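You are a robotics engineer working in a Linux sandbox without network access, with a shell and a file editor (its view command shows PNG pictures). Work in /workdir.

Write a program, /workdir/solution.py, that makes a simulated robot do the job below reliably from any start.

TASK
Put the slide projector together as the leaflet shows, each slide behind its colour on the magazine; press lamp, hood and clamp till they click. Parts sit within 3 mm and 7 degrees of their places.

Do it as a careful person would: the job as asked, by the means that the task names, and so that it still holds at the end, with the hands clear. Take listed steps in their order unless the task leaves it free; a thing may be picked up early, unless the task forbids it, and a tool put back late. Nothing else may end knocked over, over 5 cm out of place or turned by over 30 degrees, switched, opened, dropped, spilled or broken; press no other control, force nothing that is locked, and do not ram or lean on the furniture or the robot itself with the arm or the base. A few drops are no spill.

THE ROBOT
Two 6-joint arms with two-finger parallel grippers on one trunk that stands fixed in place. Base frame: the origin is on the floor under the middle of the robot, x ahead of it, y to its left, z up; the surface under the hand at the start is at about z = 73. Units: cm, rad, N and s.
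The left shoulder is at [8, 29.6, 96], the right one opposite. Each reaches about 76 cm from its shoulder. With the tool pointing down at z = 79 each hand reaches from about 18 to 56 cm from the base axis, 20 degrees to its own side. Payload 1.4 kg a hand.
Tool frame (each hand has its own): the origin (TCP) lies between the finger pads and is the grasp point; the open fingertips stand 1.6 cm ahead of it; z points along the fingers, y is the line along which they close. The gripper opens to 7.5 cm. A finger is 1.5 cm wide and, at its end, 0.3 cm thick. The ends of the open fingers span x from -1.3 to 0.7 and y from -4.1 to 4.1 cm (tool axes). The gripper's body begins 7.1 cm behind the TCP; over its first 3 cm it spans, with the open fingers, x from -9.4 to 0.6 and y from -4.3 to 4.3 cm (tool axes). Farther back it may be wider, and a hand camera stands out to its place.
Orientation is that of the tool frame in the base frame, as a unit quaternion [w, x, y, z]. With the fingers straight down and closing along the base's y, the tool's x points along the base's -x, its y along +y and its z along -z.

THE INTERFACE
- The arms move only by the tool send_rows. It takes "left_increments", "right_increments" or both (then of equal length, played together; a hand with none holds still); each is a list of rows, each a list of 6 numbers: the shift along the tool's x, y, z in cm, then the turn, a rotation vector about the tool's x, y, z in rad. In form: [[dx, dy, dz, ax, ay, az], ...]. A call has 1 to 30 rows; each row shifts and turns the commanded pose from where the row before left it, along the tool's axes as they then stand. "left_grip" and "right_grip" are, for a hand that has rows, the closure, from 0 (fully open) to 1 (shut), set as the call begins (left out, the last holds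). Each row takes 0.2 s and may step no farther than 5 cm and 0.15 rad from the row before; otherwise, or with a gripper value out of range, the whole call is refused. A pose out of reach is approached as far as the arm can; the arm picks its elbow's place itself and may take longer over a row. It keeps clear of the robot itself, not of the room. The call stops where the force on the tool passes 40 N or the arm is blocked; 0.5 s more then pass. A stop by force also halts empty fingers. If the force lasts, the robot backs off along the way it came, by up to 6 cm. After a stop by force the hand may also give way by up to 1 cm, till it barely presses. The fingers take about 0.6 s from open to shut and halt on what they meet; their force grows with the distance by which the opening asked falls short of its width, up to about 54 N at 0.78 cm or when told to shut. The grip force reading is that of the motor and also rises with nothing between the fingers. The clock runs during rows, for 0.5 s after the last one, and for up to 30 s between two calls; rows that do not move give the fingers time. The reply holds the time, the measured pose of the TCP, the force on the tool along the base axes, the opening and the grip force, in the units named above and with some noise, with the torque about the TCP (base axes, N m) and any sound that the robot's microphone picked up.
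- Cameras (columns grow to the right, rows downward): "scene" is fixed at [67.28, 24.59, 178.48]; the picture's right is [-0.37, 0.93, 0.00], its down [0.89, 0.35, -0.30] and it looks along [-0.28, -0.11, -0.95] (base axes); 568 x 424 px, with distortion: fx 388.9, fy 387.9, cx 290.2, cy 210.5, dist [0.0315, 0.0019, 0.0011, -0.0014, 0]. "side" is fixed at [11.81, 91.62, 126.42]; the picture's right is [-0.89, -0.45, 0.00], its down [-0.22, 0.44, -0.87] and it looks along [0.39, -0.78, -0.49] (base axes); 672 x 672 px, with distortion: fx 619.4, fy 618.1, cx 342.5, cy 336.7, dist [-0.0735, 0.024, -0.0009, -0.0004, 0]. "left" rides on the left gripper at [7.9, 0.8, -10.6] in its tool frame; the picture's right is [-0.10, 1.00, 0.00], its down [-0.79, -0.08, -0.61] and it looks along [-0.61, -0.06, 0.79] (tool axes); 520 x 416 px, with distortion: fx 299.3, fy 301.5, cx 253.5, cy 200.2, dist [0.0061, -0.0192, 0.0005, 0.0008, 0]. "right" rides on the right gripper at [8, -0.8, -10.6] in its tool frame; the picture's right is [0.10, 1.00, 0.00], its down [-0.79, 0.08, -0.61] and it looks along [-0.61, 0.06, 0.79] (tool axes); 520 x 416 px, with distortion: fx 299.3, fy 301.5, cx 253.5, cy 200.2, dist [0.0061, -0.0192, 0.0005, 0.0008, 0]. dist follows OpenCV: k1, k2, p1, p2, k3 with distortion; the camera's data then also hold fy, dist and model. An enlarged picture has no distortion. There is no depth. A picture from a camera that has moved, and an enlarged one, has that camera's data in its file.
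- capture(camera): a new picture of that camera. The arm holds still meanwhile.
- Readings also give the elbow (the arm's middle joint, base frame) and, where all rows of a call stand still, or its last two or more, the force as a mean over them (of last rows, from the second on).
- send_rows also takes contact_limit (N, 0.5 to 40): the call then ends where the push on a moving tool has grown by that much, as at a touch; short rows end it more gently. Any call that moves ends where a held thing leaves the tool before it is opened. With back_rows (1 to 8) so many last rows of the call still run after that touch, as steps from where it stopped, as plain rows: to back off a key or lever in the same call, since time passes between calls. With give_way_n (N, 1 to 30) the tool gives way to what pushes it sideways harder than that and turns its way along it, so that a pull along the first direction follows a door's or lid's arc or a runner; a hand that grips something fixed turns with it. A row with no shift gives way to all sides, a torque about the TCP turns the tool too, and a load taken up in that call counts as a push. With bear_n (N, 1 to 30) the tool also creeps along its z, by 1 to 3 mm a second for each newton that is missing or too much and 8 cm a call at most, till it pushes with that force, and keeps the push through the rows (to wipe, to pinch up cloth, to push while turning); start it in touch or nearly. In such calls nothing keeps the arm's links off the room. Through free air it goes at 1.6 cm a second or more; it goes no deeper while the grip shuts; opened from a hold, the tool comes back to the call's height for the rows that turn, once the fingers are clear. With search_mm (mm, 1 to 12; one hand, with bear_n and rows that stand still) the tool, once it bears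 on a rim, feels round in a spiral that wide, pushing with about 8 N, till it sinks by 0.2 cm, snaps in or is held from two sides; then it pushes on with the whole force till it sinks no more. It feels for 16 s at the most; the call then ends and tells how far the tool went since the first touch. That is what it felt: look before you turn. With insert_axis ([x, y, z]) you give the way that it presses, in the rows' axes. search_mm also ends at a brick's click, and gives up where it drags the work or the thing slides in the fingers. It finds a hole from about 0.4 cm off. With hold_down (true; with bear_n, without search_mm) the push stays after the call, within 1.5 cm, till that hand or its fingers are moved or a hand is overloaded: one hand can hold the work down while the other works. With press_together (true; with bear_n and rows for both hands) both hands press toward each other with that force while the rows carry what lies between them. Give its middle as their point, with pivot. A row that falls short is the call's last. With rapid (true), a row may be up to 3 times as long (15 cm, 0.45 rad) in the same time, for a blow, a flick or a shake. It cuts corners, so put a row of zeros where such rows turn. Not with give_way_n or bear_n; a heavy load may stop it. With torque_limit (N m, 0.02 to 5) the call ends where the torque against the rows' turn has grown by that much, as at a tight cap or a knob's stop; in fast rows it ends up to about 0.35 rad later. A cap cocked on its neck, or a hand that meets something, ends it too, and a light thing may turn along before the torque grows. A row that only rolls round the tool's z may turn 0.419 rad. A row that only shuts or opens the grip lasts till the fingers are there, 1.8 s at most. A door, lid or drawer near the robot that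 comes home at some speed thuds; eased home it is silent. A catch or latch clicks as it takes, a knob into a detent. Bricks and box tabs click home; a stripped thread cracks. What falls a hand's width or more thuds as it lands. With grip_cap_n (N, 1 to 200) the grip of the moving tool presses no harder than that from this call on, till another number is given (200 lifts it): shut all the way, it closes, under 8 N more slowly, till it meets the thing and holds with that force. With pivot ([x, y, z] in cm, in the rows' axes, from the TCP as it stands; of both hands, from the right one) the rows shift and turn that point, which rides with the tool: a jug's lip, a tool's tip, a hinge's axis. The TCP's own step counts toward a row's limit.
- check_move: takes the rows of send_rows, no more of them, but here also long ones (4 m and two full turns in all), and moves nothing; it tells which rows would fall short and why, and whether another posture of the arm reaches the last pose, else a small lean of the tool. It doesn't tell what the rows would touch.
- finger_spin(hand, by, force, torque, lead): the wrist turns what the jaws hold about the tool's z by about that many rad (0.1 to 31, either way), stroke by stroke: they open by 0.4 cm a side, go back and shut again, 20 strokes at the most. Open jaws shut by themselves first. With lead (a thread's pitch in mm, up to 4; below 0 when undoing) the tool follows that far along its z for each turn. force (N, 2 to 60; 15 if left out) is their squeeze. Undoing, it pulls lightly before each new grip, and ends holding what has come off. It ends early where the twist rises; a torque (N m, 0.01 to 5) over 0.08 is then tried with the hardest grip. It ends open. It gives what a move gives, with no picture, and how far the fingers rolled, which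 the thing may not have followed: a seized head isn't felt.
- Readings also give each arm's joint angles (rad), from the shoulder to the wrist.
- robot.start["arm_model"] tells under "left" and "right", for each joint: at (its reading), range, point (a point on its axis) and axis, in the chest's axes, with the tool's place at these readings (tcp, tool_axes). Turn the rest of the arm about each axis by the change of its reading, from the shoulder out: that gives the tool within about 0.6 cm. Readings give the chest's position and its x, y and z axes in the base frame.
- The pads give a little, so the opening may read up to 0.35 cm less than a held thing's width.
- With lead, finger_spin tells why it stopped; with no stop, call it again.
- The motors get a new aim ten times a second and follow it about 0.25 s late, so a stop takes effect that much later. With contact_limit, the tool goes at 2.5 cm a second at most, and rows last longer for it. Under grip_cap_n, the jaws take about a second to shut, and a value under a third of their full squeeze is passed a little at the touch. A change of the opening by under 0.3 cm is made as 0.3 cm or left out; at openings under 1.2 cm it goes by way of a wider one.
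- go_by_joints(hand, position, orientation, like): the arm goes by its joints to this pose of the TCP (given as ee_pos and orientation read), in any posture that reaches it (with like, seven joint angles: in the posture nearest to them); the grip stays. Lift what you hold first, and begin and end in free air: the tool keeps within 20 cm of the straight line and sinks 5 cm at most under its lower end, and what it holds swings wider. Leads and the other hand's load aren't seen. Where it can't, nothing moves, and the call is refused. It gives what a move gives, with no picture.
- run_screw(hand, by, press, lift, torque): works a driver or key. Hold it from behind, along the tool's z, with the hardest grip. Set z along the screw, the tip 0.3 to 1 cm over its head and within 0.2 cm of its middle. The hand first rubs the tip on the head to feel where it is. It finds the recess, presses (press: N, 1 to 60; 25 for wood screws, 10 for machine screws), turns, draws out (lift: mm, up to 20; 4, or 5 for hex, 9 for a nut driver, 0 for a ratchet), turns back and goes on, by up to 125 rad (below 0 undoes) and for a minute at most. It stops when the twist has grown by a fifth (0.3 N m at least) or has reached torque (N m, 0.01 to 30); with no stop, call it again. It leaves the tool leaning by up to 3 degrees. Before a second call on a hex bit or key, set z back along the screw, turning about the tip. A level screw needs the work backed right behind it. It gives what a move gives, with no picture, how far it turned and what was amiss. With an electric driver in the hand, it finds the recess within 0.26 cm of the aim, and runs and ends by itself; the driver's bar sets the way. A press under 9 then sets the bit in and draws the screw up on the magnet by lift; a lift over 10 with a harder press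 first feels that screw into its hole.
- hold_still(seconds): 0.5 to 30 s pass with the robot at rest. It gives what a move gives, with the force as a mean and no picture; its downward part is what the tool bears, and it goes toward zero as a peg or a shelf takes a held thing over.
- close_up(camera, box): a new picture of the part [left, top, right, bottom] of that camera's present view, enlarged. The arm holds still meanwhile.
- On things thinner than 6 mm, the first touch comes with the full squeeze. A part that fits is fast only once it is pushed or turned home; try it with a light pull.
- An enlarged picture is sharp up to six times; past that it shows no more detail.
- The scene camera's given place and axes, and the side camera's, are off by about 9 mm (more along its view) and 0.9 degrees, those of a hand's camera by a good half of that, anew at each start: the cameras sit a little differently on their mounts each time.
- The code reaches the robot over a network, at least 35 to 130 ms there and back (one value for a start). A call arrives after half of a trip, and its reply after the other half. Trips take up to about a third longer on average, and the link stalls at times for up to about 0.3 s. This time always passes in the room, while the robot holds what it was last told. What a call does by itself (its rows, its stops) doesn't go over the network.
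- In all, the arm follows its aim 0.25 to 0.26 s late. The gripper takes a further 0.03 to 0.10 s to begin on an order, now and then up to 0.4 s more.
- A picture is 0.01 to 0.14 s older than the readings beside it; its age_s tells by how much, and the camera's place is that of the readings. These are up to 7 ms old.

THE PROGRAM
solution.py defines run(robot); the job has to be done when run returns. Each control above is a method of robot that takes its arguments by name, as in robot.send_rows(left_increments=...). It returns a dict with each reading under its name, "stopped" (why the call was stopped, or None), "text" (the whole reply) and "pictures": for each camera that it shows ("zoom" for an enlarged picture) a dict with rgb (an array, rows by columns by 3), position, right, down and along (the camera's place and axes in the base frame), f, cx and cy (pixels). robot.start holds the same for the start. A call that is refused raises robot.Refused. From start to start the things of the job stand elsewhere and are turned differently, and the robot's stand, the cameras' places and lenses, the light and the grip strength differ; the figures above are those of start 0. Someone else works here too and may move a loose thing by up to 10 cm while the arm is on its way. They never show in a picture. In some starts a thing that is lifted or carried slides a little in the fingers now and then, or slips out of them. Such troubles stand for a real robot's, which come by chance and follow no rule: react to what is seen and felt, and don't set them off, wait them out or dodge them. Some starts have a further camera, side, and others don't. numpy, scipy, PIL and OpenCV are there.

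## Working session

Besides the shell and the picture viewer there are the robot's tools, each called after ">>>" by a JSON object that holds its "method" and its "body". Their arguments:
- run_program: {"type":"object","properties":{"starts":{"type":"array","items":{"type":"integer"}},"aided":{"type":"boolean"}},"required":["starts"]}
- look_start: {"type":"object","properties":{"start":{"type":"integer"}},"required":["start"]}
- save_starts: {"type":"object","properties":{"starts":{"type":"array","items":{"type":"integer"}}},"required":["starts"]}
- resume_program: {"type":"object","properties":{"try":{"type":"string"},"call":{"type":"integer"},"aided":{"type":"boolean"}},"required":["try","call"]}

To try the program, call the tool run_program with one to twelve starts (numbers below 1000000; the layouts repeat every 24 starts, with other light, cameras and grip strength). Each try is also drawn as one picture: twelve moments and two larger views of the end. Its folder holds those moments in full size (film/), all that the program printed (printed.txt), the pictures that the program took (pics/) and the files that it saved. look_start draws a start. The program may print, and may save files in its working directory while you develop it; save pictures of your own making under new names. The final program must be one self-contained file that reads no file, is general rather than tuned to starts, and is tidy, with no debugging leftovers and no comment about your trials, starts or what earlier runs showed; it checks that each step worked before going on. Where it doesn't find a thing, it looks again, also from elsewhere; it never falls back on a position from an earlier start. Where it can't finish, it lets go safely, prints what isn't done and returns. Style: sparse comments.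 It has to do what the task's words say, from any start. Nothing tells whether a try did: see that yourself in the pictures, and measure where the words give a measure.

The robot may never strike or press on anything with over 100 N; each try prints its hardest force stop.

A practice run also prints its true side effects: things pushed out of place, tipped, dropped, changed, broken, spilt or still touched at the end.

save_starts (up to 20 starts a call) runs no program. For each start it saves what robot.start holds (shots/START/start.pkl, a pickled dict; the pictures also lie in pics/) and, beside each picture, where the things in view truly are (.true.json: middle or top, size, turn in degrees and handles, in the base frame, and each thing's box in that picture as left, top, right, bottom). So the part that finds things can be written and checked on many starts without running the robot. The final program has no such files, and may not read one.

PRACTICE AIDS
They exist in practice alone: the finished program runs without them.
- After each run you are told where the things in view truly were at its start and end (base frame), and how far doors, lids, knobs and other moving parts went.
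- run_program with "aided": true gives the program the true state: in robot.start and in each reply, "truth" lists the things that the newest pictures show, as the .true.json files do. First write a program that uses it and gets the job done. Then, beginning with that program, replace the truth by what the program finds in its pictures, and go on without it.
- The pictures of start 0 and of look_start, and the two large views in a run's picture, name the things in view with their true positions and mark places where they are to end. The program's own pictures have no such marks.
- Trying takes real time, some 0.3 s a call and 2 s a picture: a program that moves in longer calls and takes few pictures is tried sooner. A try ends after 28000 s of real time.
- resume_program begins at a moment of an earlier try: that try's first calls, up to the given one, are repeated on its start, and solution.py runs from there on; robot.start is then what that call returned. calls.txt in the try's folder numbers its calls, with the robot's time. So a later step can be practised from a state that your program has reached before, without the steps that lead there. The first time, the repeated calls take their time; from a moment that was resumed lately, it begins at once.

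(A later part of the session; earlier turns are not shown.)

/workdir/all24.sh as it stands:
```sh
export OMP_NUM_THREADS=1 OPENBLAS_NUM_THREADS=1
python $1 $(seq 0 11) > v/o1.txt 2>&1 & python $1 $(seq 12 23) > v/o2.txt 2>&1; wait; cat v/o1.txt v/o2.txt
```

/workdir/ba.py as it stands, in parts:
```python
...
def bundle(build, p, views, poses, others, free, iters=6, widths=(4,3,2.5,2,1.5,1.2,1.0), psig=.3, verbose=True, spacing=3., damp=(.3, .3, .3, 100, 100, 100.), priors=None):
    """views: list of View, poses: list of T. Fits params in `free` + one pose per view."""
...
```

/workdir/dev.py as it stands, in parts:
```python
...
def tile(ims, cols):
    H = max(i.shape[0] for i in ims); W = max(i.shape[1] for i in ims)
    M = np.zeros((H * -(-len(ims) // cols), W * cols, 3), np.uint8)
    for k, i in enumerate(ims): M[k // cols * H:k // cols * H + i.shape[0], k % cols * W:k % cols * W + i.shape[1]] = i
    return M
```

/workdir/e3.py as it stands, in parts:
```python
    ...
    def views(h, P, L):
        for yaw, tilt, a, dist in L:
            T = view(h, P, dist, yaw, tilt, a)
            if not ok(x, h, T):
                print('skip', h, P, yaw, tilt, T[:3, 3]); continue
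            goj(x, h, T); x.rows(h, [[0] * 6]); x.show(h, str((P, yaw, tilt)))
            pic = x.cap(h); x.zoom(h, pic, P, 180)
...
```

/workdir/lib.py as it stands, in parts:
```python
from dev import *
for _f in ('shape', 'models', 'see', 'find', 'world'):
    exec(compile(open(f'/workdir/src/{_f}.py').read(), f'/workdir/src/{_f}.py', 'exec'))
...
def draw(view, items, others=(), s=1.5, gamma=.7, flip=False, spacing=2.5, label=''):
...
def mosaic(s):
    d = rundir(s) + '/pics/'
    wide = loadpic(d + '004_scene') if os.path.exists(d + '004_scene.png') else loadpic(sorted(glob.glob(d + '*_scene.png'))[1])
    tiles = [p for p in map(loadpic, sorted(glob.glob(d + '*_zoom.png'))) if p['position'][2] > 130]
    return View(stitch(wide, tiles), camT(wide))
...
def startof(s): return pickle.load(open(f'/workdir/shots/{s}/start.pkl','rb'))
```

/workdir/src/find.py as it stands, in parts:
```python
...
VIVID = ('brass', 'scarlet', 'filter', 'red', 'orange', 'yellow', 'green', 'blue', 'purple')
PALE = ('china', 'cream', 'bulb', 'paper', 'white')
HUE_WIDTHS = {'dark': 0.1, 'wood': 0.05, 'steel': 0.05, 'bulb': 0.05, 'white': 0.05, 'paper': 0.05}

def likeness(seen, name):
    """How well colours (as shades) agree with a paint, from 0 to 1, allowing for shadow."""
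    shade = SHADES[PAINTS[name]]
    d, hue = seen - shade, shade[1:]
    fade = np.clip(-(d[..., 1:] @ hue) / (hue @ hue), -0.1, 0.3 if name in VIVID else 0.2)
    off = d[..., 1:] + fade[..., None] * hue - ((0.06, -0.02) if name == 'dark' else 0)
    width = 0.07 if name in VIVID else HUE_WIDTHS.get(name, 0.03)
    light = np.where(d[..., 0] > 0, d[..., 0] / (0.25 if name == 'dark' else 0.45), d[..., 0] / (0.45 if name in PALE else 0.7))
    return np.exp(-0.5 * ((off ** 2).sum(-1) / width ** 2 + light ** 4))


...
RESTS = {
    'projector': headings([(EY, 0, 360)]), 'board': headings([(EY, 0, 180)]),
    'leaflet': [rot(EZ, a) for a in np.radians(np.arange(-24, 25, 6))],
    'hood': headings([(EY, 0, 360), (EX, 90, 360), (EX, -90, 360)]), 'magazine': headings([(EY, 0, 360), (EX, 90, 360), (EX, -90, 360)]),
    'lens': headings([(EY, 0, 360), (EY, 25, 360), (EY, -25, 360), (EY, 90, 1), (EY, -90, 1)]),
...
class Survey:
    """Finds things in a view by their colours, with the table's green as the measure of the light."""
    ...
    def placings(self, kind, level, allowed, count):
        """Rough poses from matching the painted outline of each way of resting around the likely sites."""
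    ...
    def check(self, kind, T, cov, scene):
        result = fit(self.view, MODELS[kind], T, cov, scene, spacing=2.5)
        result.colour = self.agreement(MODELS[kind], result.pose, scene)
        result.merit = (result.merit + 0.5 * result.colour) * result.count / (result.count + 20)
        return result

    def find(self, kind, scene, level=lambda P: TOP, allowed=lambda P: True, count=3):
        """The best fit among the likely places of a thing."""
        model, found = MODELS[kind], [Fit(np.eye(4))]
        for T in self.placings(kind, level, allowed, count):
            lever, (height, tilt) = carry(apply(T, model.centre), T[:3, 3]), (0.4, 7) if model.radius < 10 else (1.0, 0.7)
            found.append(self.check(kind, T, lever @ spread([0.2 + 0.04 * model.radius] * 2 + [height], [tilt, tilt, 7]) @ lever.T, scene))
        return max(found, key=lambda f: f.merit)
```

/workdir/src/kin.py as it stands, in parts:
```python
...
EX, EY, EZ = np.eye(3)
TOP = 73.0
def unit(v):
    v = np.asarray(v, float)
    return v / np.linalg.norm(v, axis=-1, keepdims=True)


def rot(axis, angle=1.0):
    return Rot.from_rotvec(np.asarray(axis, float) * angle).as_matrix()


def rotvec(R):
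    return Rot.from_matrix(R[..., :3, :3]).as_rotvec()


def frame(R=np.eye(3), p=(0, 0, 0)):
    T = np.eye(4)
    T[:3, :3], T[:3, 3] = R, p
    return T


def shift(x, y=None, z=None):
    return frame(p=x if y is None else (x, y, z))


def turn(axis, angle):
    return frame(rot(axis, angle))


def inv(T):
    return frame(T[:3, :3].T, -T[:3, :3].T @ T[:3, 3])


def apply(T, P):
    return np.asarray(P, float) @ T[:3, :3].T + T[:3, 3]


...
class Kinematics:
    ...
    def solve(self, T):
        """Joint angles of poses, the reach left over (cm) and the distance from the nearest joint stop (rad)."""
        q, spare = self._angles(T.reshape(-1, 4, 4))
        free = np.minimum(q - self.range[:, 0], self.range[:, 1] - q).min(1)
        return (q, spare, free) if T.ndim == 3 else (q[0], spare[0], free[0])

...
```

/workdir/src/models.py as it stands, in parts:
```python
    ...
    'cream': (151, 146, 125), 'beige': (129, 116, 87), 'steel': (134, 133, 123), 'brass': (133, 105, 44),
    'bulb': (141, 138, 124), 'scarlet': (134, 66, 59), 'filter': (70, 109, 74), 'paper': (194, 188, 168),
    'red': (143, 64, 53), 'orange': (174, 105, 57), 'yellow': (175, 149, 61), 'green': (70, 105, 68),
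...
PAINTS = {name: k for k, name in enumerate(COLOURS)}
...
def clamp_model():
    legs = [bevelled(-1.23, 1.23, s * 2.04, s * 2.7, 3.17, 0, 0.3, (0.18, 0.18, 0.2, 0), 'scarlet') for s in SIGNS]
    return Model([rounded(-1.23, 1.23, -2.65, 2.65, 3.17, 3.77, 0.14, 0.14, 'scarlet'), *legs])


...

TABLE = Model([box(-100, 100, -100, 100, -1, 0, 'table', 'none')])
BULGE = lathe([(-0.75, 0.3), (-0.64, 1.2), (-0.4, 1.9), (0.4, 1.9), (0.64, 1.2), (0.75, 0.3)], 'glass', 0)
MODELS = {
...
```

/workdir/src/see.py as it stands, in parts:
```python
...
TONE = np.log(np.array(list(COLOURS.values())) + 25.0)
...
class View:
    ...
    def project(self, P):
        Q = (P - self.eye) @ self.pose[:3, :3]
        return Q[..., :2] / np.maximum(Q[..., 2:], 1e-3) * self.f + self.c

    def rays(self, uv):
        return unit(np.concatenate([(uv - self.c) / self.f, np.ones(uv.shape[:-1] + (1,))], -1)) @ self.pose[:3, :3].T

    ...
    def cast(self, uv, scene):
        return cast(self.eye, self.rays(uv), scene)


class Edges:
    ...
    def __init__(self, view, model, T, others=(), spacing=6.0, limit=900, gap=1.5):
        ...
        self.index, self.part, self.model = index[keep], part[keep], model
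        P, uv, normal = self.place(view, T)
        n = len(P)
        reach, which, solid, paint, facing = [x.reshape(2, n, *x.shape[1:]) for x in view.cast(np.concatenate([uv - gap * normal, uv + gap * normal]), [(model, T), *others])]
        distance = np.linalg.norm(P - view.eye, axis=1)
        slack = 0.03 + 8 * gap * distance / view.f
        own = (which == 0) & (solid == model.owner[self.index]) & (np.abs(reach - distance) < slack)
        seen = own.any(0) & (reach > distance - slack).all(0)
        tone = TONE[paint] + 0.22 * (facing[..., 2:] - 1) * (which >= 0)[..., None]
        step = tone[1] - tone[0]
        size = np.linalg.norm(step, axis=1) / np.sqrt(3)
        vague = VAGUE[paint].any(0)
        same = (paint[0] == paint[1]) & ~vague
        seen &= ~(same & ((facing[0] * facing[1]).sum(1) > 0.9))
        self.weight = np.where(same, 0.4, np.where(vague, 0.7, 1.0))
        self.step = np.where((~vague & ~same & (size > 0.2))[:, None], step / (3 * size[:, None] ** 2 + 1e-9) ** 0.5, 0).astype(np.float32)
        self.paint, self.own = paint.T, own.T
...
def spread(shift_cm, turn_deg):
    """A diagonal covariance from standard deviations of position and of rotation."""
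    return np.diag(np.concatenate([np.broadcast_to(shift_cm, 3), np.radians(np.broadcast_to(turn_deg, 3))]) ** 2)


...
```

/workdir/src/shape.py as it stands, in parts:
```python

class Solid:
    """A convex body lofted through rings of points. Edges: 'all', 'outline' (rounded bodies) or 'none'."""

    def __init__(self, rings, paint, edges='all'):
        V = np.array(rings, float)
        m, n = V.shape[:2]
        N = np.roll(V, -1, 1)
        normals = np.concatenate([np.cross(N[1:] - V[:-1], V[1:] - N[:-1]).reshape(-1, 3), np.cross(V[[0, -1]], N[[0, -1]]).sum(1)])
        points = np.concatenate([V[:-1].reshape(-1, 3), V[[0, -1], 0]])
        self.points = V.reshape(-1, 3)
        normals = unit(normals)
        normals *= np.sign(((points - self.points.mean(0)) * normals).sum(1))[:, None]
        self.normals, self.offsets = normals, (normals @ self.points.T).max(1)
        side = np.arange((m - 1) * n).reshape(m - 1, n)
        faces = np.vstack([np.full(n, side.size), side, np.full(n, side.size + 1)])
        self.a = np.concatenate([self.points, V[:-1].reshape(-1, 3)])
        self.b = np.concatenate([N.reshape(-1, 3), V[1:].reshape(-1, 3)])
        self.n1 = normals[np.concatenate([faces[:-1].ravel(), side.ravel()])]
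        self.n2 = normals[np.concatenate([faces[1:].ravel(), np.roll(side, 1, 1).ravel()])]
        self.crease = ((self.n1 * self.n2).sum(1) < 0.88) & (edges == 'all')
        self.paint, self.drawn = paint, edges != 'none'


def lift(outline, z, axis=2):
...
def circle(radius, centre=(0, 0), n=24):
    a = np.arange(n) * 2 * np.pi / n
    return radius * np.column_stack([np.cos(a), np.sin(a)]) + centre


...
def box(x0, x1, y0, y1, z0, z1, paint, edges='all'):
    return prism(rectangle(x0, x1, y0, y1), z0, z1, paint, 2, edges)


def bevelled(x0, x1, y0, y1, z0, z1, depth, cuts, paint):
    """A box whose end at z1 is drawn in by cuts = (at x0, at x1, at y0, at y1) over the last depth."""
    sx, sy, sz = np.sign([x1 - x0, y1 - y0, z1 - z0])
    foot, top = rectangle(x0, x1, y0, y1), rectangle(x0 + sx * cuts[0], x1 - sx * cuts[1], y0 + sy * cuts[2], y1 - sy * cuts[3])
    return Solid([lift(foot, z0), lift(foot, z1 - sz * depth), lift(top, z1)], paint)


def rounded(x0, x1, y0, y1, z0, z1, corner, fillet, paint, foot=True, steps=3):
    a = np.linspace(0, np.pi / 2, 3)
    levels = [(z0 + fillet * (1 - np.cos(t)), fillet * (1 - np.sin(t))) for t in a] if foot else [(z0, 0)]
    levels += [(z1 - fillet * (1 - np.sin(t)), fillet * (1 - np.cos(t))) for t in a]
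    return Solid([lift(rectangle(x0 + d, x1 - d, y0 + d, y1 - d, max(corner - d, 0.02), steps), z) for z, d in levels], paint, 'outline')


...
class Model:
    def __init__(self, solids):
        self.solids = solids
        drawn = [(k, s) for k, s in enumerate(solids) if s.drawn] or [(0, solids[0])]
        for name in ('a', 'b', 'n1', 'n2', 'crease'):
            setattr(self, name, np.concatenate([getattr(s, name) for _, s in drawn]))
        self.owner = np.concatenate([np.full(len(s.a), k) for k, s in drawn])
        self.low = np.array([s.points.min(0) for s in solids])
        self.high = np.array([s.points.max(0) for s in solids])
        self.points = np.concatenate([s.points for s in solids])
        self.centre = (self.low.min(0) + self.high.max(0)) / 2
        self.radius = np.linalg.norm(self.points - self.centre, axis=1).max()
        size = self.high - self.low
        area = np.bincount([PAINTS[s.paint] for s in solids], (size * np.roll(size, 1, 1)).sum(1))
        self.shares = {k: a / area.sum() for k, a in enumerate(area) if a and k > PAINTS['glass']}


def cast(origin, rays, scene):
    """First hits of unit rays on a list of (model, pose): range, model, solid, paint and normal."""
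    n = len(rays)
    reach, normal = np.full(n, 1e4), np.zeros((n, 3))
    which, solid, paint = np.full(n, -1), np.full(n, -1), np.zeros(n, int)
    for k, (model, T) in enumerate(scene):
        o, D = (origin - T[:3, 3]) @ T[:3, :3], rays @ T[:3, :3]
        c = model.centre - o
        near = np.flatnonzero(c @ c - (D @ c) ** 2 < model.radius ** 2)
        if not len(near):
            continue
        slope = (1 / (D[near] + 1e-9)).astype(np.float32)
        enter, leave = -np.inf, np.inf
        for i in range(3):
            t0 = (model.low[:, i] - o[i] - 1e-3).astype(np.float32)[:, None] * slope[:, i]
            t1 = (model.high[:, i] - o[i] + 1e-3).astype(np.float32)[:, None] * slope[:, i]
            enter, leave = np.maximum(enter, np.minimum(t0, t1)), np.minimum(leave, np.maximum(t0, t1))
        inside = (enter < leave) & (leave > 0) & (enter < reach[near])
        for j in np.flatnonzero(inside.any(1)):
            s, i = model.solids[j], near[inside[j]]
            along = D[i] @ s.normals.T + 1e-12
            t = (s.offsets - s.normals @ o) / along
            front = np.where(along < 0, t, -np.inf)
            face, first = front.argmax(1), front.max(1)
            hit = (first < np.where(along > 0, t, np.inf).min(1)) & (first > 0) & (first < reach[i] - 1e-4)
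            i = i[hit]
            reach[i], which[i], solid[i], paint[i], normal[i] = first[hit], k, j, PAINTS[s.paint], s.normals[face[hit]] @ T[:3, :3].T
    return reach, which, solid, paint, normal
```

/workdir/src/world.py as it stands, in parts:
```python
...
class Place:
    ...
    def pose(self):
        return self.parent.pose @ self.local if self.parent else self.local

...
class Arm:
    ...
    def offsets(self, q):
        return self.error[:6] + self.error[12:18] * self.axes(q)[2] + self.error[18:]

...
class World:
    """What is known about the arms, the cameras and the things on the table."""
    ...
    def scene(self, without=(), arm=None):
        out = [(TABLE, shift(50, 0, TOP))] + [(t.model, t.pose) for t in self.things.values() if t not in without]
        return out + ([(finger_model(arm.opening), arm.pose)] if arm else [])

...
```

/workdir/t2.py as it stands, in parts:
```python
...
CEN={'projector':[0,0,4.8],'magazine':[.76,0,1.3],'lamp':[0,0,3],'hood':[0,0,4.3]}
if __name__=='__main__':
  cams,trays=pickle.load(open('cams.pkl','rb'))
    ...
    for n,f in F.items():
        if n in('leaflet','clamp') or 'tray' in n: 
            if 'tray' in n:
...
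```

```bash
cd /workdir && export OMP_NUM_THREADS=1 OPENBLAS_NUM_THREADS=1 && cat > t3.py <<'E'
from t2 import *
cams,trays=pickle.load(open('cams.pkl','rb'))
s=14; v=mosaic(s); S=Survey(v); sc=[(TABLE,shift(50,0,73))]
for k in trays: print(trays[k][s][:3,3],np.degrees(np.arctan2(trays[k][s][1,0],trays[k][s][0,0])))
for T in S.placings('board',lambda P:73,lambda P:True,3):
    r=S.check('board',T,spread([.94,.94,1],[.7,.7,7]),sc); print(T[:3,3],np.degrees(np.arctan2(T[1,0],T[0,0])).round(),r.pose[:3,3],np.degrees(rotvec(r.pose)).round(1),round(r.support,2),round(r.colour,2),round(r.merit,2))
ims=[]
for s,i in ((1,0),(18,0),(19,0),(4,1),(14,1),(8,1)):
    D=pickle.load(open(f'v/det{s}.pkl','rb'))[0]; v=mosaic(s); v.pose=cams[s]; n=['condenser 2','clamp'][i]; u=(2.5*v.project(D[n][:3,3])).astype(int)
    ims.append(draw(v,[(MODELS[n.rstrip(' 2')],D[n])],s=2.5,spacing=1.5)[u[1]-125:u[1]+125,u[0]-125:u[0]+125])
cv2.imwrite('v/a.png',tile(ims,6))
E
python t3.py
```

```text
[54.85 32.48 73.  ] -90.379436701419
[ 53.299 -27.517  73.   ] -90.63659357596346
[55.229 33.618 73.   ] 84.0 [55.229 33.618 73.   ] [ 0.  0. 84.] 0.0 0.71 0.0
[56.213 33.336 73.   ] 120.0 [58.227 31.486 72.703] [  0.1  -0.  138.7] 0.2 0.44 0.34
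[55.603 33.01  73.   ] 48.0 [54.915 33.443 72.99 ] [ 0.1  0.  49. ] 0.27 0.51 0.5
[ 53.063 -24.957  73.   ] 84.0 [ 53.063 -24.957  73.   ] [ 0.  0. 84.] 0.0 0.61 0.0
[ 53.883 -26.288  73.   ] 60.0 [ 53.883 -26.288  73.   ] [ 0.  0. 60.] 0.0 0.45 0.0
[ 57.007 -29.788  73.   ] 0.0 [ 56.909 -29.577  73.861] [-0.1  0.1 -1.5] 0.38 0.4 0.56
```

View /workdir/v/a.png

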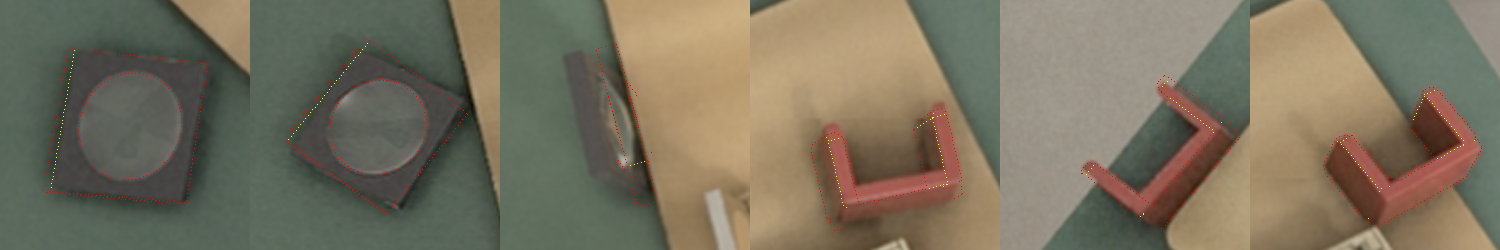

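```bash
cd /workdir && python - <<'E'
s=open('src/shape.py').read()
s=s.replace('''    """First hits of unit rays on a list of (model, pose): range, model, solid, paint and normal."""''','''    """First hits of unit rays on a list of (model, pose) before the table: range, model, solid, paint and normal."""''')
s=s.replace("""    reach, normal = np.full(n, 1e4), np.zeros((n, 3))
    which, solid, paint = np.full(n, -1), np.full(n, -1), np.zeros(n, int)
""","""    reach, normal = np.full(n, 1e4), np.tile(EZ, (n, 1))
    which, solid, paint = np.full(n, -1), np.full(n, -1), np.where(rays[:, 2] < -0.2, PAINTS['table'], 0)
""")
open('src/shape.py','w').write(s)
s=open('src/see.py').read()
s=s.replace("tone = TONE[paint] + 0.22 * (facing[..., 2:] - 1) * (which >= 0)[..., None]","tone = TONE[paint] + 0.22 * (facing[..., 2:] - 1)")
open('src/see.py','w').write(s)
s=open('src/models.py').read()
s=s.replace("TABLE = Model([box(-100, 100, -100, 100, -1, 0, 'table', 'none')])\n","")
open('src/models.py','w').write(s)
s=open('src/world.py').read()
s=s.replace("out = [(TABLE, shift(50, 0, TOP))] + [(t.model","out = [(t.model")
open('src/world.py','w').write(s)
s=open('src/find.py').read()
s=s.replace("(0.4, 7) if model.radius < 10","(0.3, 5) if model.radius < 10")
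open('src/find.py','w').write(s)
s=open('t2.py').read()
s=s.replace("[(TABLE,shift(50,0,73))]","[]").replace("d>.6 or","d>.9 or").replace("if n in('leaflet','clamp') or","if n=='leaflet': continue\n        if n in('clamp',) or")
open('t2.py','w').write(s)
E
bash all24.sh t2.py | paste - - 
```

```text
0  clam 0.54  12s	1  clam 0.49 condenser 2[1.6] 0.25/0.53  13s
2  clam 0.47  10s	3  clam 0.61  11s
4  MISS clamp 11s	5  clam 0.52  12s
6  clam 0.53  12s	7  clam 0.51  12s
8  clam 0.44  11s	9  clam 0.46  11s
10  clam 0.50  11s	11  clam 0.49  10s
12  clam 0.57  10s	13  clam 0.53  12s
14  clam 0.57  12s	15  clam 0.66  12s
16  clam 0.54  12s	17  clam 0.63  11s
18  clam 0.44 condenser 2[1.5] 0.31/0.45  11s	19  clam 0.53 condenser 2[0.8] 0.50/-0.05  11s
20  clam 0.49  11s	21  clam 0.50  10s
22  hood[1.0] 0.73/0.76 clam 0.65  13s	23  clam 0.65 condenser 1[0.9] 0.59/0.59  10s
```

```bash
cd /workdir && export OMP_NUM_THREADS=1 OPENBLAS_NUM_THREADS=1 && cat > t3.py <<'E'
from t2 import *
from ba import bundle
cams,trays=pickle.load(open('cams.pkl','rb')); views=[];poses=[];C={}
for s in range(24):
    D=pickle.load(open(f'v/det{s}.pkl','rb'))[0]; v=mosaic(s); S=Survey(v); v.pose=cams[s]
    if 'clamp' in D: views.append(v); poses.append(D['clamp'])
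    for n in D:
        if n not in ('clamp','condenser 1','condenser 2','red','green','filter','mirror','white'): continue
        M=MODELS[n.rstrip(' 12')]; uv=v.project(apply(D[n],M.points)); lo,hi=uv.min(0).astype(int),uv.max(0).astype(int)
        uv=np.mgrid[lo[0]:hi[0],lo[1]:hi[1]].reshape(2,-1).T; sc=[(M,D[n])]+[(MODELS[k.rstrip(' 12')],T) for k,T in D.items() if k!=n]
        R=[v.cast(uv+d,sc) for d in ([0,0],[1.2,0],[-1.2,0],[0,1.2],[0,-1.2])]
        ok=np.all([(r[1]==0)&(r[3]==PAINTS[M.solids[0].paint]) for r in R],0); up=R[0][4][:,2]>.7
        for k,m in (('top',ok&up),('side',ok&~up)):
            if m.sum()>8: C.setdefault((n.rstrip(' 12'),k),[]).append(np.median(S.seen[uv[m,1],uv[m,0]],0))
for k in sorted(C): print(k,len(C[k]),np.mean(C[k],0),np.std(C[k],0),'model',SHADES[PAINTS[MODELS[k[0]].solids[0].paint]])
def b(p):
    legs=[bevelled(-p['a'],p['a'],s*p['i'],s*p['o'],p['z'],0,.3,(.18,.18,.2,0),'scarlet') for s in SIGNS]
    return Model([rounded(-p['a'],p['a'],-p['o']+.05,p['o']-.05,p['z'],p['top'],.14,.14,'scarlet'),*legs])
p,poses=bundle(b,dict(a=1.23,i=2.04,o=2.7,z=3.17,top=3.77),views,poses,[()]*len(views),['a','i','o','z','top'],iters=6,widths=(3,2,1.5),verbose=False,spacing=2,damp=(1,1,300,300,300,100))
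E
python t3.py
```

```text
('clamp', 'side') 22 [ 4.044  0.666 -0.203] [0.175 0.1   0.042] model [ 4.512  0.639 -0.097]
('clamp', 'top') 23 [ 4.438  0.691 -0.133] [0.106 0.063 0.024] model [ 4.512  0.639 -0.097]
('condenser', 'side') 48 [ 3.902  0.062 -0.127] [0.185 0.058 0.045] model [ 4.031  0.    -0.036]
('condenser', 'top') 48 [ 4.029  0.009 -0.031] [0.064 0.01  0.019] model [ 4.031  0.    -0.036]
('filter', 'side') 24 [ 4.391 -0.264 -0.363] [0.112 0.093 0.022] model [ 4.531 -0.397 -0.348]
('filter', 'top') 24 [ 4.533 -0.365 -0.329] [0.048 0.056 0.011] model [ 4.531 -0.397 -0.348]
('green', 'side') 21 [ 4.049 -0.168 -0.439] [0.181 0.06  0.041] model [ 4.495 -0.363 -0.388]
('green', 'top') 24 [ 4.484 -0.341 -0.379] [0.084 0.026 0.024] model [ 4.495 -0.363 -0.388]
('mirror', 'side') 24 [ 4.447  0.175 -0.337] [0.064 0.009 0.024] model [ 4.941  0.007 -0.072]
('mirror', 'top') 24 [ 4.921  0.019 -0.068] [0.052 0.009 0.013] model [ 4.941  0.007 -0.072]
('red', 'side') 22 [ 4.198  0.644 -0.209] [0.142 0.094 0.015] model [ 4.493  0.726 -0.161]
('red', 'top') 24 [ 4.461  0.692 -0.158] [0.113 0.047 0.027] model [ 4.493  0.726 -0.161]
('white', 'side') 24 [ 4.542  0.09  -0.131] [0.096 0.006 0.014] model [ 5.162  0.022 -0.082]
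('white', 'top') 24 [ 5.208  0.02  -0.073] [0.089 0.014 0.01 ] model [ 5.162  0.022 -0.082]
a=1.223?, i=1.941, o=2.659, z=2.997?, top=3.780?
```

```bash
cd /workdir && python - <<'E'
s=open('src/find.py').read()
s=s.replace("""    fade = np.clip(-(d[..., 1:] @ hue) / (hue @ hue), -0.1, 0.3 if name in VIVID else 0.2)
    off = d[..., 1:] + fade[..., None] * hue - ((0.06, -0.02) if name == 'dark' else 0)
""","""    off = d[..., 1:] - ((0.05, -0.04) if name == 'dark' else np.clip(-d[..., :1], 0, 0.6) * SHADOW_TINT * (name not in ('table', 'wood')))
    off = off + np.clip(-(off @ hue) / (hue @ hue), -0.1, 0.3 if name in VIVID else 0.2)[..., None] * hue
""")
s=s.replace("HUE_WIDTHS =","SHADOW_TINT = np.array([0.1, -0.15], np.float32)\nHUE_WIDTHS =")
open('src/find.py','w').write(s)
s=open('src/models.py').read()
s=s.replace("'scarlet': (134, 66, 59)","'scarlet': (133, 63, 54)").replace("s * 2.04, s * 2.7, 3.17","s * 1.99, s * 2.69, 3.13").replace("2.65, 3.17, 3.77","2.65, 3.13, 3.77")
open('src/models.py','w').write(s)
E
bash all24.sh t2.py | paste - - -
```

```text
0  clam 0.73  12s	1  clam 0.63 condenser 2[1.6] 0.26/0.53  13s	2  clam 0.65  10s
3  clam 0.73  12s	4  clam 0.31  12s	5  clam 0.62  12s
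6  clam 0.62  11s	7  clam 0.69  10s	8  clam 0.55  11s
9  clam 0.63  11s	10  clam 0.52  11s	11  clam 0.56  9s
12  clam 0.64  10s	13  clam 0.58  12s	14  clam 0.67  12s
15  clam 0.73  12s	16  clam 0.63  12s	17  clam 0.75  12s
18  clam 0.56 condenser 2[1.5] 0.31/0.47  10s	19  clam 0.66 condenser 2[0.8] 0.49/0.00  10s	20  clam 0.54  10s
21  clam 0.70  10s	22  clam 0.78  11s	23  clam 0.80 condenser 1[0.9] 0.59/0.64  9s
```

```bash
cd /workdir && export OMP_NUM_THREADS=1 OPENBLAS_NUM_THREADS=1 && python - <<'E'
s=open('src/shape.py').read()
s=s.replace("""if a and k > PAINTS['glass']}
""","""if a and k > PAINTS['glass']}
        self.field = None

    def distance(self, P):
        \"\"\"Distance of points from the body, up to NEAR, read from a grid that is made at first use.\"\"\"
        cell, corner = max(0.06, self.radius / 170), self.low.min(0) - NEAR
        if self.field is None:
            self.field = np.full(((self.high.max(0) + NEAR - corner) / cell + 1).astype(int), NEAR, np.float16)
            for s, low, high in zip(self.solids, self.low, self.high):
                lo, hi = ((low - NEAR - corner) / cell + 1e-6).astype(int), ((high + NEAR - corner) / cell + 1 - 1e-6).astype(int)
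                X = np.ix_(*[np.float32(c + cell * np.arange(a, b)) for c, a, b in zip(corner, lo, hi)])
                d = np.sqrt(sum(np.maximum(np.maximum(float(a) - x, x - float(b)), 0) ** 2 for x, a, b in zip(X, low, high)))
                for n, offset in zip(s.normals.tolist(), s.offsets.tolist()) if s.slanted else ():
                    d = np.maximum(d, n[0] * X[0] + n[1] * X[1] + (n[2] * X[2] - offset))
                part = self.field[lo[0]:hi[0], lo[1]:hi[1], lo[2]:hi[2]]
                part[:] = np.minimum(part, d)
        i, j, k = np.moveaxis(((P - corner) / cell + 0.5).astype(np.int32), -1, 0)
        return self.field.ravel()[np.ravel_multi_index((i, j, k), self.field.shape, mode='clip')].astype(np.float32)

    def skin(self, spacing):
        \"\"\"Points along the edges and across the faces of the body.\"\"\"
        out = []
        for s, low, high in zip(self.solids, self.low, self.high):
            grid = np.stack(np.meshgrid(*[np.linspace(a, b, int((b - a) / spacing) + 2) for a, b in zip(low, high)]), -1).reshape(-1, 3)
            depth = (grid @ s.normals.T - s.offsets).max(1)
            steps = np.linspace(0, 1, int((high - low).max() / spacing) + 2)[:, None, None]
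            out += [grid[np.abs(depth) < 0.05], (s.a + steps * (s.b - s.a)).reshape(-1, 3)]
        out = np.concatenate(out)
        return out[np.unique(np.rint(out / (0.8 * spacing)), axis=0, return_index=True)[1]]
""")
s=s.replace("""        self.paint, self.drawn = paint, edges != 'none'
""","""        self.paint, self.drawn = paint, edges != 'none'
        self.slanted = (np.abs(normals).max(1) < 0.99).any() and np.ptp(self.points, axis=0).min() > 0.5 and n in (3, 24)
""")
s=s.replace("\n\nclass Solid:","\n\nNEAR = 1.6\n\n\nclass Solid:",1)
open('src/shape.py','w').write(s)
E
cat > src/plan.py <<'E'


def hand_points():
    """Points on the hand: place at zero opening, the side of the finger they move with, and the room they need."""
    out = []
    for z in [*np.arange(1.55, -3, -0.38), *np.arange(-3.5, -7, -0.9)]:
        back, thick = np.interp(-z, [-1.55, 5.3], [-0.6, -9.4]), np.interp(-z, [-1.55, 1.1, 5.3], [0.3, 0.8, 2.4])
        for x in np.linspace(0.7, back, int((0.7 - back) / (0.4 if z > -3 else 1.0)) + 2):
            room = 0.13 + 0.06 * max(-z, 0)
            out += [(x, s * y, z, s, room) for s in SIGNS for y in (max(-0.03 * z, 0), thick)]
    out += [(x, y, z, 0, 0.7) for x in np.linspace(-9.4, 0.7, 6) for y in np.linspace(-4.3, 4.3, 6) for z in (-7.1, -9)]
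    out += [(x - 4.4, y, z, 0, 0.9) for z, r in ((-11, 3.2), (-13.5, 3.2), (-16, 4), (-18.5, 4.2), (-21, 4.2), (-25, 4)) for x, y in circle(r, n=10)]
    out += [(x, 0, -12.4, 0, 1.2) for x in (0, 2, 4, 6)] + [(-9.3, y, -11, 0, 0.7) for y in (-1.6, 1.6)]
    out += [(8.7 + x, y, -12.1 + z, 0, 0.6) for x, z in circle(1.5, n=4) for y in (-1.8, 0, 1.8)]
    out = np.array(out)
    return out[:, :3], out[:, 3], out[:, 4]


HAND, FINGER_SIDE, ROOM = hand_points()
PAD = (FINGER_SIDE != 0) & (np.abs(HAND[:, 1]) < 0.06) & (HAND[:, 2] > -1.5)


def hand_at(opening):
    return HAND + np.outer(FINGER_SIDE * opening / 2, EY)


def clearance(T, points, room, scene):
    """For each pose, the least distance from the table and from the things that its points keep beyond their room."""
    T = T.reshape(-1, 4, 4)
    least = ((T[:, 2, :3] @ points.T + T[:, 2, 3:] - TOP) - room).min(1)
    size = np.linalg.norm(points, axis=1).max()
    for model, pose in scene:
        local = inv(pose) @ T
        near = np.flatnonzero((least > 0) & (np.linalg.norm(local[:, :3, 3] - model.centre, axis=1) < size + model.radius + NEAR))
        for part in np.array_split(near, 1 + len(near) // 400) if len(near) else ():
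            P = np.float32(points) @ np.float32(local[part, :3, :3].transpose(0, 2, 1)) + np.float32(local[part, None, :3, 3])
            i, j = np.nonzero((np.abs(P - model.centre) < model.high.max(0) - model.centre + NEAR).all(-1))
            np.minimum.at(least, part[i], model.distance(P[i, j]) - room[j])
    return least


def raised(T, way):
    out = T.copy()
    out[..., :3, 3] += way
    return out


def way_out(T):
    """The direction in which open fingers leave a part: between straight up and straight back."""
    y, z = T[..., :3, 1], T[..., :3, 2]
    return unit(EZ - y * y[..., 2:] - z)


class Grasps:
    """The ways of holding one kind of part: tool poses in the part's frame, with width and cost."""

    def __init__(self, model, families):
        poses, widths, costs = [], [], []
        for axis, width, anchors, cost in families:
            first = np.cross(axis, EZ if abs(axis[2]) < 0.5 else EX)
            zs = [rot(axis, a) @ first for a in np.radians(np.arange(0, 360, 7.5))]
            R = np.array([np.column_stack([np.cross(s * axis, z), s * axis, z]) for z in zs for s in SIGNS])
            T = np.array([frame(r, anchor - r @ [-0.2, 0, 0.75]) for anchor in anchors for r in R])
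            gaps = model.distance(hand_at(width + 0.3) @ T[:, :3, :3].transpose(0, 2, 1) + T[:, None, :3, 3])
            touch = np.minimum(*[(gaps[:, PAD & (FINGER_SIDE == s)] < 0.28).sum(1) for s in SIGNS])
            good = ((gaps - np.where(FINGER_SIDE, 0.05, ROOM)).min(1) > 0) & (touch >= 5)
            off = np.linalg.norm(T[:, :2, 3] - model.centre[:2], axis=1)
            poses.append(T[good])
            widths.append(np.full(good.sum(), width))
            costs.append((cost + 2.0 / np.maximum(touch, 1) + 0.04 * off)[good])
        self.poses, self.widths, self.costs = map(np.concatenate, (poses, widths, costs))


def plate_grasps(thickness, inset, edge_cost):
    ring = [(0, y, z) for y in (-inset, 0, inset) for z in (-inset, 0, inset) if y or z]
    along = (-1.5, 0, 1.5)
    return [(EX, thickness, ring, 0), (EY, 5.0, [(0, 0, v) for v in along], edge_cost), (EZ, 5.0, [(0, v, 0) for v in along], edge_cost)]


def spins(axis, count):
    return [turn(axis, 2 * np.pi * k / count) for k in range(count)]


FAMILIES = {
    'lamp': [(EY, 2.2, [(0, 0, z) for z in (2.9, 3.6, 4.3)], 0)],
    'mirror': plate_grasps(0.6, 1.6, 0.6), 'filter': plate_grasps(0.4, 1.6, 0.6), 'condenser': plate_grasps(0.78, 2.0, 0),
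    **{c: plate_grasps(0.3, 1.65, 1.5) for c in LABELS},
    'hood': [(EY, 2.9, [(x, 0, z) for x in (-3.6, -2, -0.5, 1, 2.2) for z in (7.7, 7.95)], 0)],
    'lens': [(EY, 3.82, [(x, 0, z) for x in (-1, -0.5, 0, 0.4) for z in (0, 0.25)], 0), (EY, 4.36, [(2.7, 0, 0)], 0.5)],
    'clamp': [(EY, 5.38, [(x, 0, z) for x in (-0.5, 0, 0.5) for z in (1.6, 2.3, 2.9)], 0),
              *[(EY, 0.7, [(x, s * 2.34, z) for x in (-0.5, 0.5) for z in (0.9, 1.7)], 1) for s in SIGNS],
              (EZ, 0.64, [(x, y, 3.45) for x in (-0.5, 0.5) for y in (-1, 0, 1)], 1), (EX, 2.46, [(0, y, 3.1) for y in (-2.2, 0, 2.2)], 0.5)],
    'magazine': [(EY, 5.67, [(x, 0, 1.7) for x in (-4, -2, 0, 2, 4)], 0), (EX, 0.32, [(-5.5, y, 1.9) for y in (-0.6, 0.6)], 1.5)]}
SQUARE = [a @ b for a in spins(EX, 4) for b in spins(EZ, 2)]
ALIKE = {'lamp': spins(EZ, 36), 'lens': spins(EX, 36), 'mirror': spins(EX, 4), 'filter': SQUARE, 'condenser': SQUARE, 'clamp': spins(EZ, 2),
         'hood': [np.eye(4)], 'magazine': [np.eye(4)], **{c: spins(EZ, 2) for c in LABELS}}
ROUND = {'lamp': EZ, 'lens': EX}
STANDS = {'lamp': [turn(EY, np.pi / 2)], 'lens': [np.eye(4)], 'hood': [np.eye(4)], 'magazine': [np.eye(4)], 'condenser': spins(EX, 4),
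          'mirror': spins(EX, 4), 'clamp': [np.eye(4), turn(EY, np.pi / 2), turn(EY, -np.pi / 2)]}
PICK_GAP, DROP_GAP, BACK_OFF = 0.45, 0.28, 5.0


@lru_cache(None)
def grasps_of(kind):
    return Grasps(MODELS[kind], FAMILIES[kind])


def ease(arm, T, lift):
    """The cost of working at tool poses: infinite out of reach, least upright and well within it."""
    q, spare, free = arm.solve(T)
    cost = np.full(len(T), np.inf)
    k = np.flatnonzero((spare > 0.7) & (free > 0.06))
    for way in (lift * EZ, BACK_OFF * way_out(T[k])) if len(k) else ():
        _, more_spare, more_free = arm.solve(raised(T[k], way))
        spare[k], free[k] = np.minimum(spare[k], more_spare + 0.3), np.minimum(free[k], more_free + 0.02)
    wrist = T[:, :2, 3] + T[:, :2, :3] @ arm.kin.wrist - arm.kin.base[:2]
    k = (spare > 0.7) & (free > 0.06) & (wrist[:, 0] > 8) & (np.linalg.norm(wrist, axis=1) > 15)
    cost[k] = (np.maximum(1 - spare / 4, 0) ** 2 + np.maximum(1 - free / 0.25, 0) ** 2 + 2.0 * (1 + T[:, 2, 2]) ** 2 + 0.5 * (1 + T[:, 2, 2]))[k]
    return cost


class Station:
    """A pose of a part with the cost of each grasp there, by arm, taking the best of its like poses."""

    def __init__(self, kind, poses, lift, gap, extra=0.0, wider=0.0):
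        self.grasps, self.model, self.poses, self.lift = grasps_of(kind), MODELS[kind], np.array(poses), lift
        self.extra, self.gaps = np.broadcast_to(extra, len(poses)), gap + np.broadcast_to(wider, len(poses))

    def rate(self, arms, scene, wanted=None):
        grasps = self.grasps
        wanted = np.arange(len(grasps.poses)) if wanted is None else wanted
        T = (self.poses[:, None] @ grasps.poses[wanted]).reshape(-1, 4, 4)
        opening = np.minimum(grasps.widths[wanted] + 2 * self.gaps[:, None], 7.5).ravel()
        cost = np.full((len(arms), len(T)), np.inf)
        k = np.flatnonzero(T[:, 2, 2] < -0.35)
        cost[:, k] = [ease(arm, T[k], self.lift) for arm in arms] if len(k) else 0
        for width in np.unique(opening):
            k, least = np.flatnonzero((opening == width) & np.isfinite(cost).any(0)), NEAR
            for back, up in ((0, 0), (1.2, 0), (2.8, 0), (BACK_OFF, 0), (0, 2.5)):
                around = scene if up else [*scene, (self.model, self.poses[0])]
                least = np.minimum(least, clearance(raised(T[k], back * way_out(T[k]) + up * EZ), hand_at(width), ROOM, around))
                cost[:, k[least <= 0]] = np.inf
                k, least = k[least > 0], least[least > 0]
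            cost[:, k] += 0.6 * np.maximum(1 - least / 0.2, 0)
        cost = cost.reshape(len(arms), len(self.poses), -1) + self.extra[:, None]
        self.cost = np.full((len(arms), len(grasps.poses)), np.inf)
        self.best = np.zeros(self.cost.shape, int)
        self.cost[:, wanted], self.best[:, wanted] = cost.min(1), cost.argmin(1)
        return self

    def tool(self, a, g):
        k = self.best[a, g]
        return self.poses[k] @ self.grasps.poses[g], min(self.grasps.widths[g] + 2 * self.gaps[k], 7.5)


def start_station(thing):
    T, kind = thing.pose, thing.kind
    if kind in ROUND:
        level = np.cross(EZ, T[:3, :3] @ ROUND[kind])
        if np.linalg.norm(level) > 0.3:
            T = T @ frame(Rot.align_vectors([ROUND[kind], unit(level) @ T[:3, :3]], [ROUND[kind], EY])[0].as_matrix())
        return Station(kind, [T @ S for S in ALIKE[kind]], 3, PICK_GAP)
    if kind == 'hood':
        skew = np.radians([0, 15, -15, 30, -30, 45, -45, 55, -55])
        return Station(kind, [T @ turn(EZ, a) for a in skew], 3, PICK_GAP, 1.5 * (skew != 0) + 4 * skew ** 2, 3 * (skew != 0))
    return Station(kind, [T], 3, PICK_GAP)


def resting(kind, R, x, y, level):
    model = MODELS[kind]
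    centre = R @ model.centre
    return frame(R, [x - centre[0], y - centre[1], level - (model.points @ R[2]).min()])


def free_spots(world, thing, scene, count=8):
    """Level places, well inside the table or a tray, that are the farthest from everything."""
    size = np.linalg.norm(thing.model.high.max(0) - thing.model.centre) * 0.8
    ring = np.column_stack([circle(size + 0.5, n=12), np.zeros(12)])
    outline = np.float32(world.outline[:, :2])
    spots = [(x, y, level) for x in np.arange(27, 62, 2.0) for y in np.arange(-56, 70, 2.0) for level in [world.level([x, y, TOP])]
             if cv2.pointPolygonTest(outline, (x, y), True) > size + 3 and all(world.level(p) == level for p in ring + [x, y, TOP])]
    T, room = np.array([shift(p) for p in spots]), np.zeros(len(spots))
    for radius in size * np.array([0.3, 0.7]).tolist() + (size + np.arange(0, 7)).tolist() if False else [0.4 * size, *(size + np.arange(-1, 7))]:
        points = np.array([(x, y, z + 0.25 * max(radius - size, 0)) for x, y in circle(radius, n=int(4 * radius) + 4) for z in (0.7, 2.5)])
        free = clearance(T, points, np.full(len(points), 0.55), scene) > 0
        T, room = (T[free], room[free]) if radius <= size + 0.1 else (T, room + free * (room >= radius - size - 1.1))
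    rank = room - 0.15 * np.min([np.abs(np.linalg.norm(T[:, :2, 3] - arm.kin.base[:2], axis=1) - 38) for arm in world.arms], 0)
    chosen = []
    for P in T[np.argsort(-rank), :3, 3]:
        if len(chosen) < count and all(np.linalg.norm(P - Q) > 9 for Q in chosen):
            chosen.append(P)
    return chosen


class Move:
    """One pick and place: the arm, the grasp and the two stations."""

    def __init__(self, a, g, first, second, cost):
        self.a, self.g, self.first, self.second, self.cost = a, g, first, second, cost


def best_move(first, second, rest=0.0):
    cost = first.cost + second.cost + first.grasps.costs
    a, g = np.unravel_index(cost.argmin(), cost.shape)
    return Move(a, g, first, second, cost[a, g] + rest)


def shortlist(station, count=25):
    cost = station.cost + station.grasps.costs
    order = [k[np.isfinite(c[k])] for c in cost for k in [np.argsort(c)]]
    return np.unique(np.concatenate([k[np.unique((np.linspace(0, 1, count) ** 1.5 * (len(k) - 1)).astype(int))] for k in order if len(k)] + [[]])).astype(int)


REGRASP = 2.5


def plan_moves(world, thing, goal):
    """The first move of the cheapest way to bring a part to its goal, at once or by putting it down in between."""
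    arms, kind, scene = world.arms, thing.kind, world.scene([thing])
    start = start_station(thing).rate(arms, scene)
    goal.rate(arms, scene)
    best = best_move(start, goal)
    floor = (start.cost + start.grasps.costs).min() + (goal.cost + goal.grasps.costs).min() + REGRASP
    if best.cost <= floor or kind not in STANDS:
        return best
    wanted = np.union1d(shortlist(start), shortlist(goal))
    between = []
    for x, y, level in free_spots(world, thing, scene):
        for S in STANDS[kind]:
            for heading in spins(EZ, 18):
                T = resting(kind, (heading @ S)[:3, :3], x, y, level)
                between.append(Station(kind, [T], 3, PICK_GAP))
    T = np.array([s.poses[0] for s in between])[:, None] @ start.grasps.poses[wanted]
    low = clearance(T[:len(STANDS[kind]) * 18:18], HAND[::3], ROOM[::3] - 0.1, []).reshape(len(STANDS[kind]), -1) > 0
    rough = np.full((len(arms), *T.shape[:2]), np.inf)
    usable = (T[..., 2, 2] < -0.35) & np.tile(np.repeat(low, 18, 0), (len(between) // (18 * len(low)), 1))
    rough[:, usable] = [ease(arm, T[usable], 3) for arm in arms]
    rough += start.grasps.costs[wanted]
    bound = sum((rough + s.cost[:, None, wanted]).min((0, 2)) for s in (start, goal)) + REGRASP
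    for k in np.argsort(bound)[:60]:
        if bound[k] >= best.cost - 0.2:
            break
        middle = between[k].rate(arms, scene, wanted)
        move = best_move(start, middle, best_move(middle, goal).cost + REGRASP)
        best = move if move.cost < best.cost else best
    return best
E
sed -i 's/    for radius in size \* np.array(\[0.3, 0.7\]).*else \[0.4/    for radius in [0.4/' src/plan.py
sed -i '1i from functools import lru_cache\n' src/kin.py
sed -i "s/'find', 'world')/'find', 'world', 'plan')/" lib.py
cat > t4.py <<'E'
from lib import *
import time
def world_of(s):
    D,out=pickle.load(open(f'v/det{s}.pkl','rb')); W=World(startof(s)); W.outline=out
    for n,T in D.items(): W.put(n,T,spread(.1,1))
    return W
def seats(W):
    P=W['projector'].pose; M=P@shift(*WELL,DECK); ax=lambda x:P@shift(x,AXIS_Y,AXIS_Z)
    return [('lamp',P@shift(SOCKET_X,AXIS_Y,3.2),4),('mirror',ax(-11),6),('condenser 1',ax(-5),6),('condenser 2',ax(-.6),6),('filter',ax(-2.8),6),('hood',P@shift(HOOD_X,AXIS_Y,DECK),7.5),
      ('lens',ax(CRADLE_X),4),('clamp',P@shift(CRADLE_X,AXIS_Y,5.2),4),('magazine',M,4)]+[(c,M@shift(1.5*(k-3),0,2.875),6) for k,c in enumerate(LABELS)]
def desc(st,a,g):
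    T,o=st.tool(a,g); return f"{np.degrees(np.arccos(-T[2,2])):.0f}"
def runplan(W,only=None):
    line=''; tot=0
    for n,G,lift in seats(W):
        t=W[n]; goal=Station(t.kind,[G@S for S in ALIKE[t.kind]],lift,DROP_GAP)
        if n in LABELS[1:-1]: t.local=G; continue
        m=plan_moves(W,t,goal); tot+=min(m.cost,20)
        if np.isfinite(m.cost): line+=f" {n[:4]}{'' if m.second is goal else '*'}{m.cost:.1f}"
        else: line+=f" {n[:4].upper()}:"+('s' if not np.isfinite(m.first.cost.min()) else '')+('g' if not np.isfinite(goal.cost.min()) else '')
        t.local=G
    return line,tot
if __name__=='__main__':
  for s in map(int,sys.argv[1:]):
    for X in ([None,42] if os.environ.get('BOTH') else [42]):
        t0=time.time(); W=world_of(s); P=W['projector']
        if X: P.local=shift(min(X-P.local[0,3],0),0,0)@P.local
        line,tot=runplan(W); print(s,X,line,f'{time.time()-t0:.0f}s')
E
BOTH=1 python t4.py 0 2
```

```text
Traceback (most recent call last):
  File "/workdir/t4.py", line 28, in <module>
    line,tot=runplan(W); print(s,X,line,f'{time.time()-t0:.0f}s')
             ~~~~~~~^^^
  File "/workdir/t4.py", line 18, in runplan
    m=plan_moves(W,t,goal); tot+=min(m.cost,20)
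  File "/workdir/src/plan.py", line 233, in plan_moves
    T = np.array([s.poses[0] for s in between])[:, None] @ start.grasps.poses[wanted]
        ~~~~~~~~~~~~~~~~~~~~~~~~~~~~~~~~~~~~~~~~~~~~~~~~~^~~~~~~~~~~~~~~~~~~~~~~~~~~~
ValueError: matmul: Input operand 1 has a mismatch in its core dimension 0, with gufunc signature (n?,k),(k,m?)->(n?,m?) (size 4 is different from 1)
```

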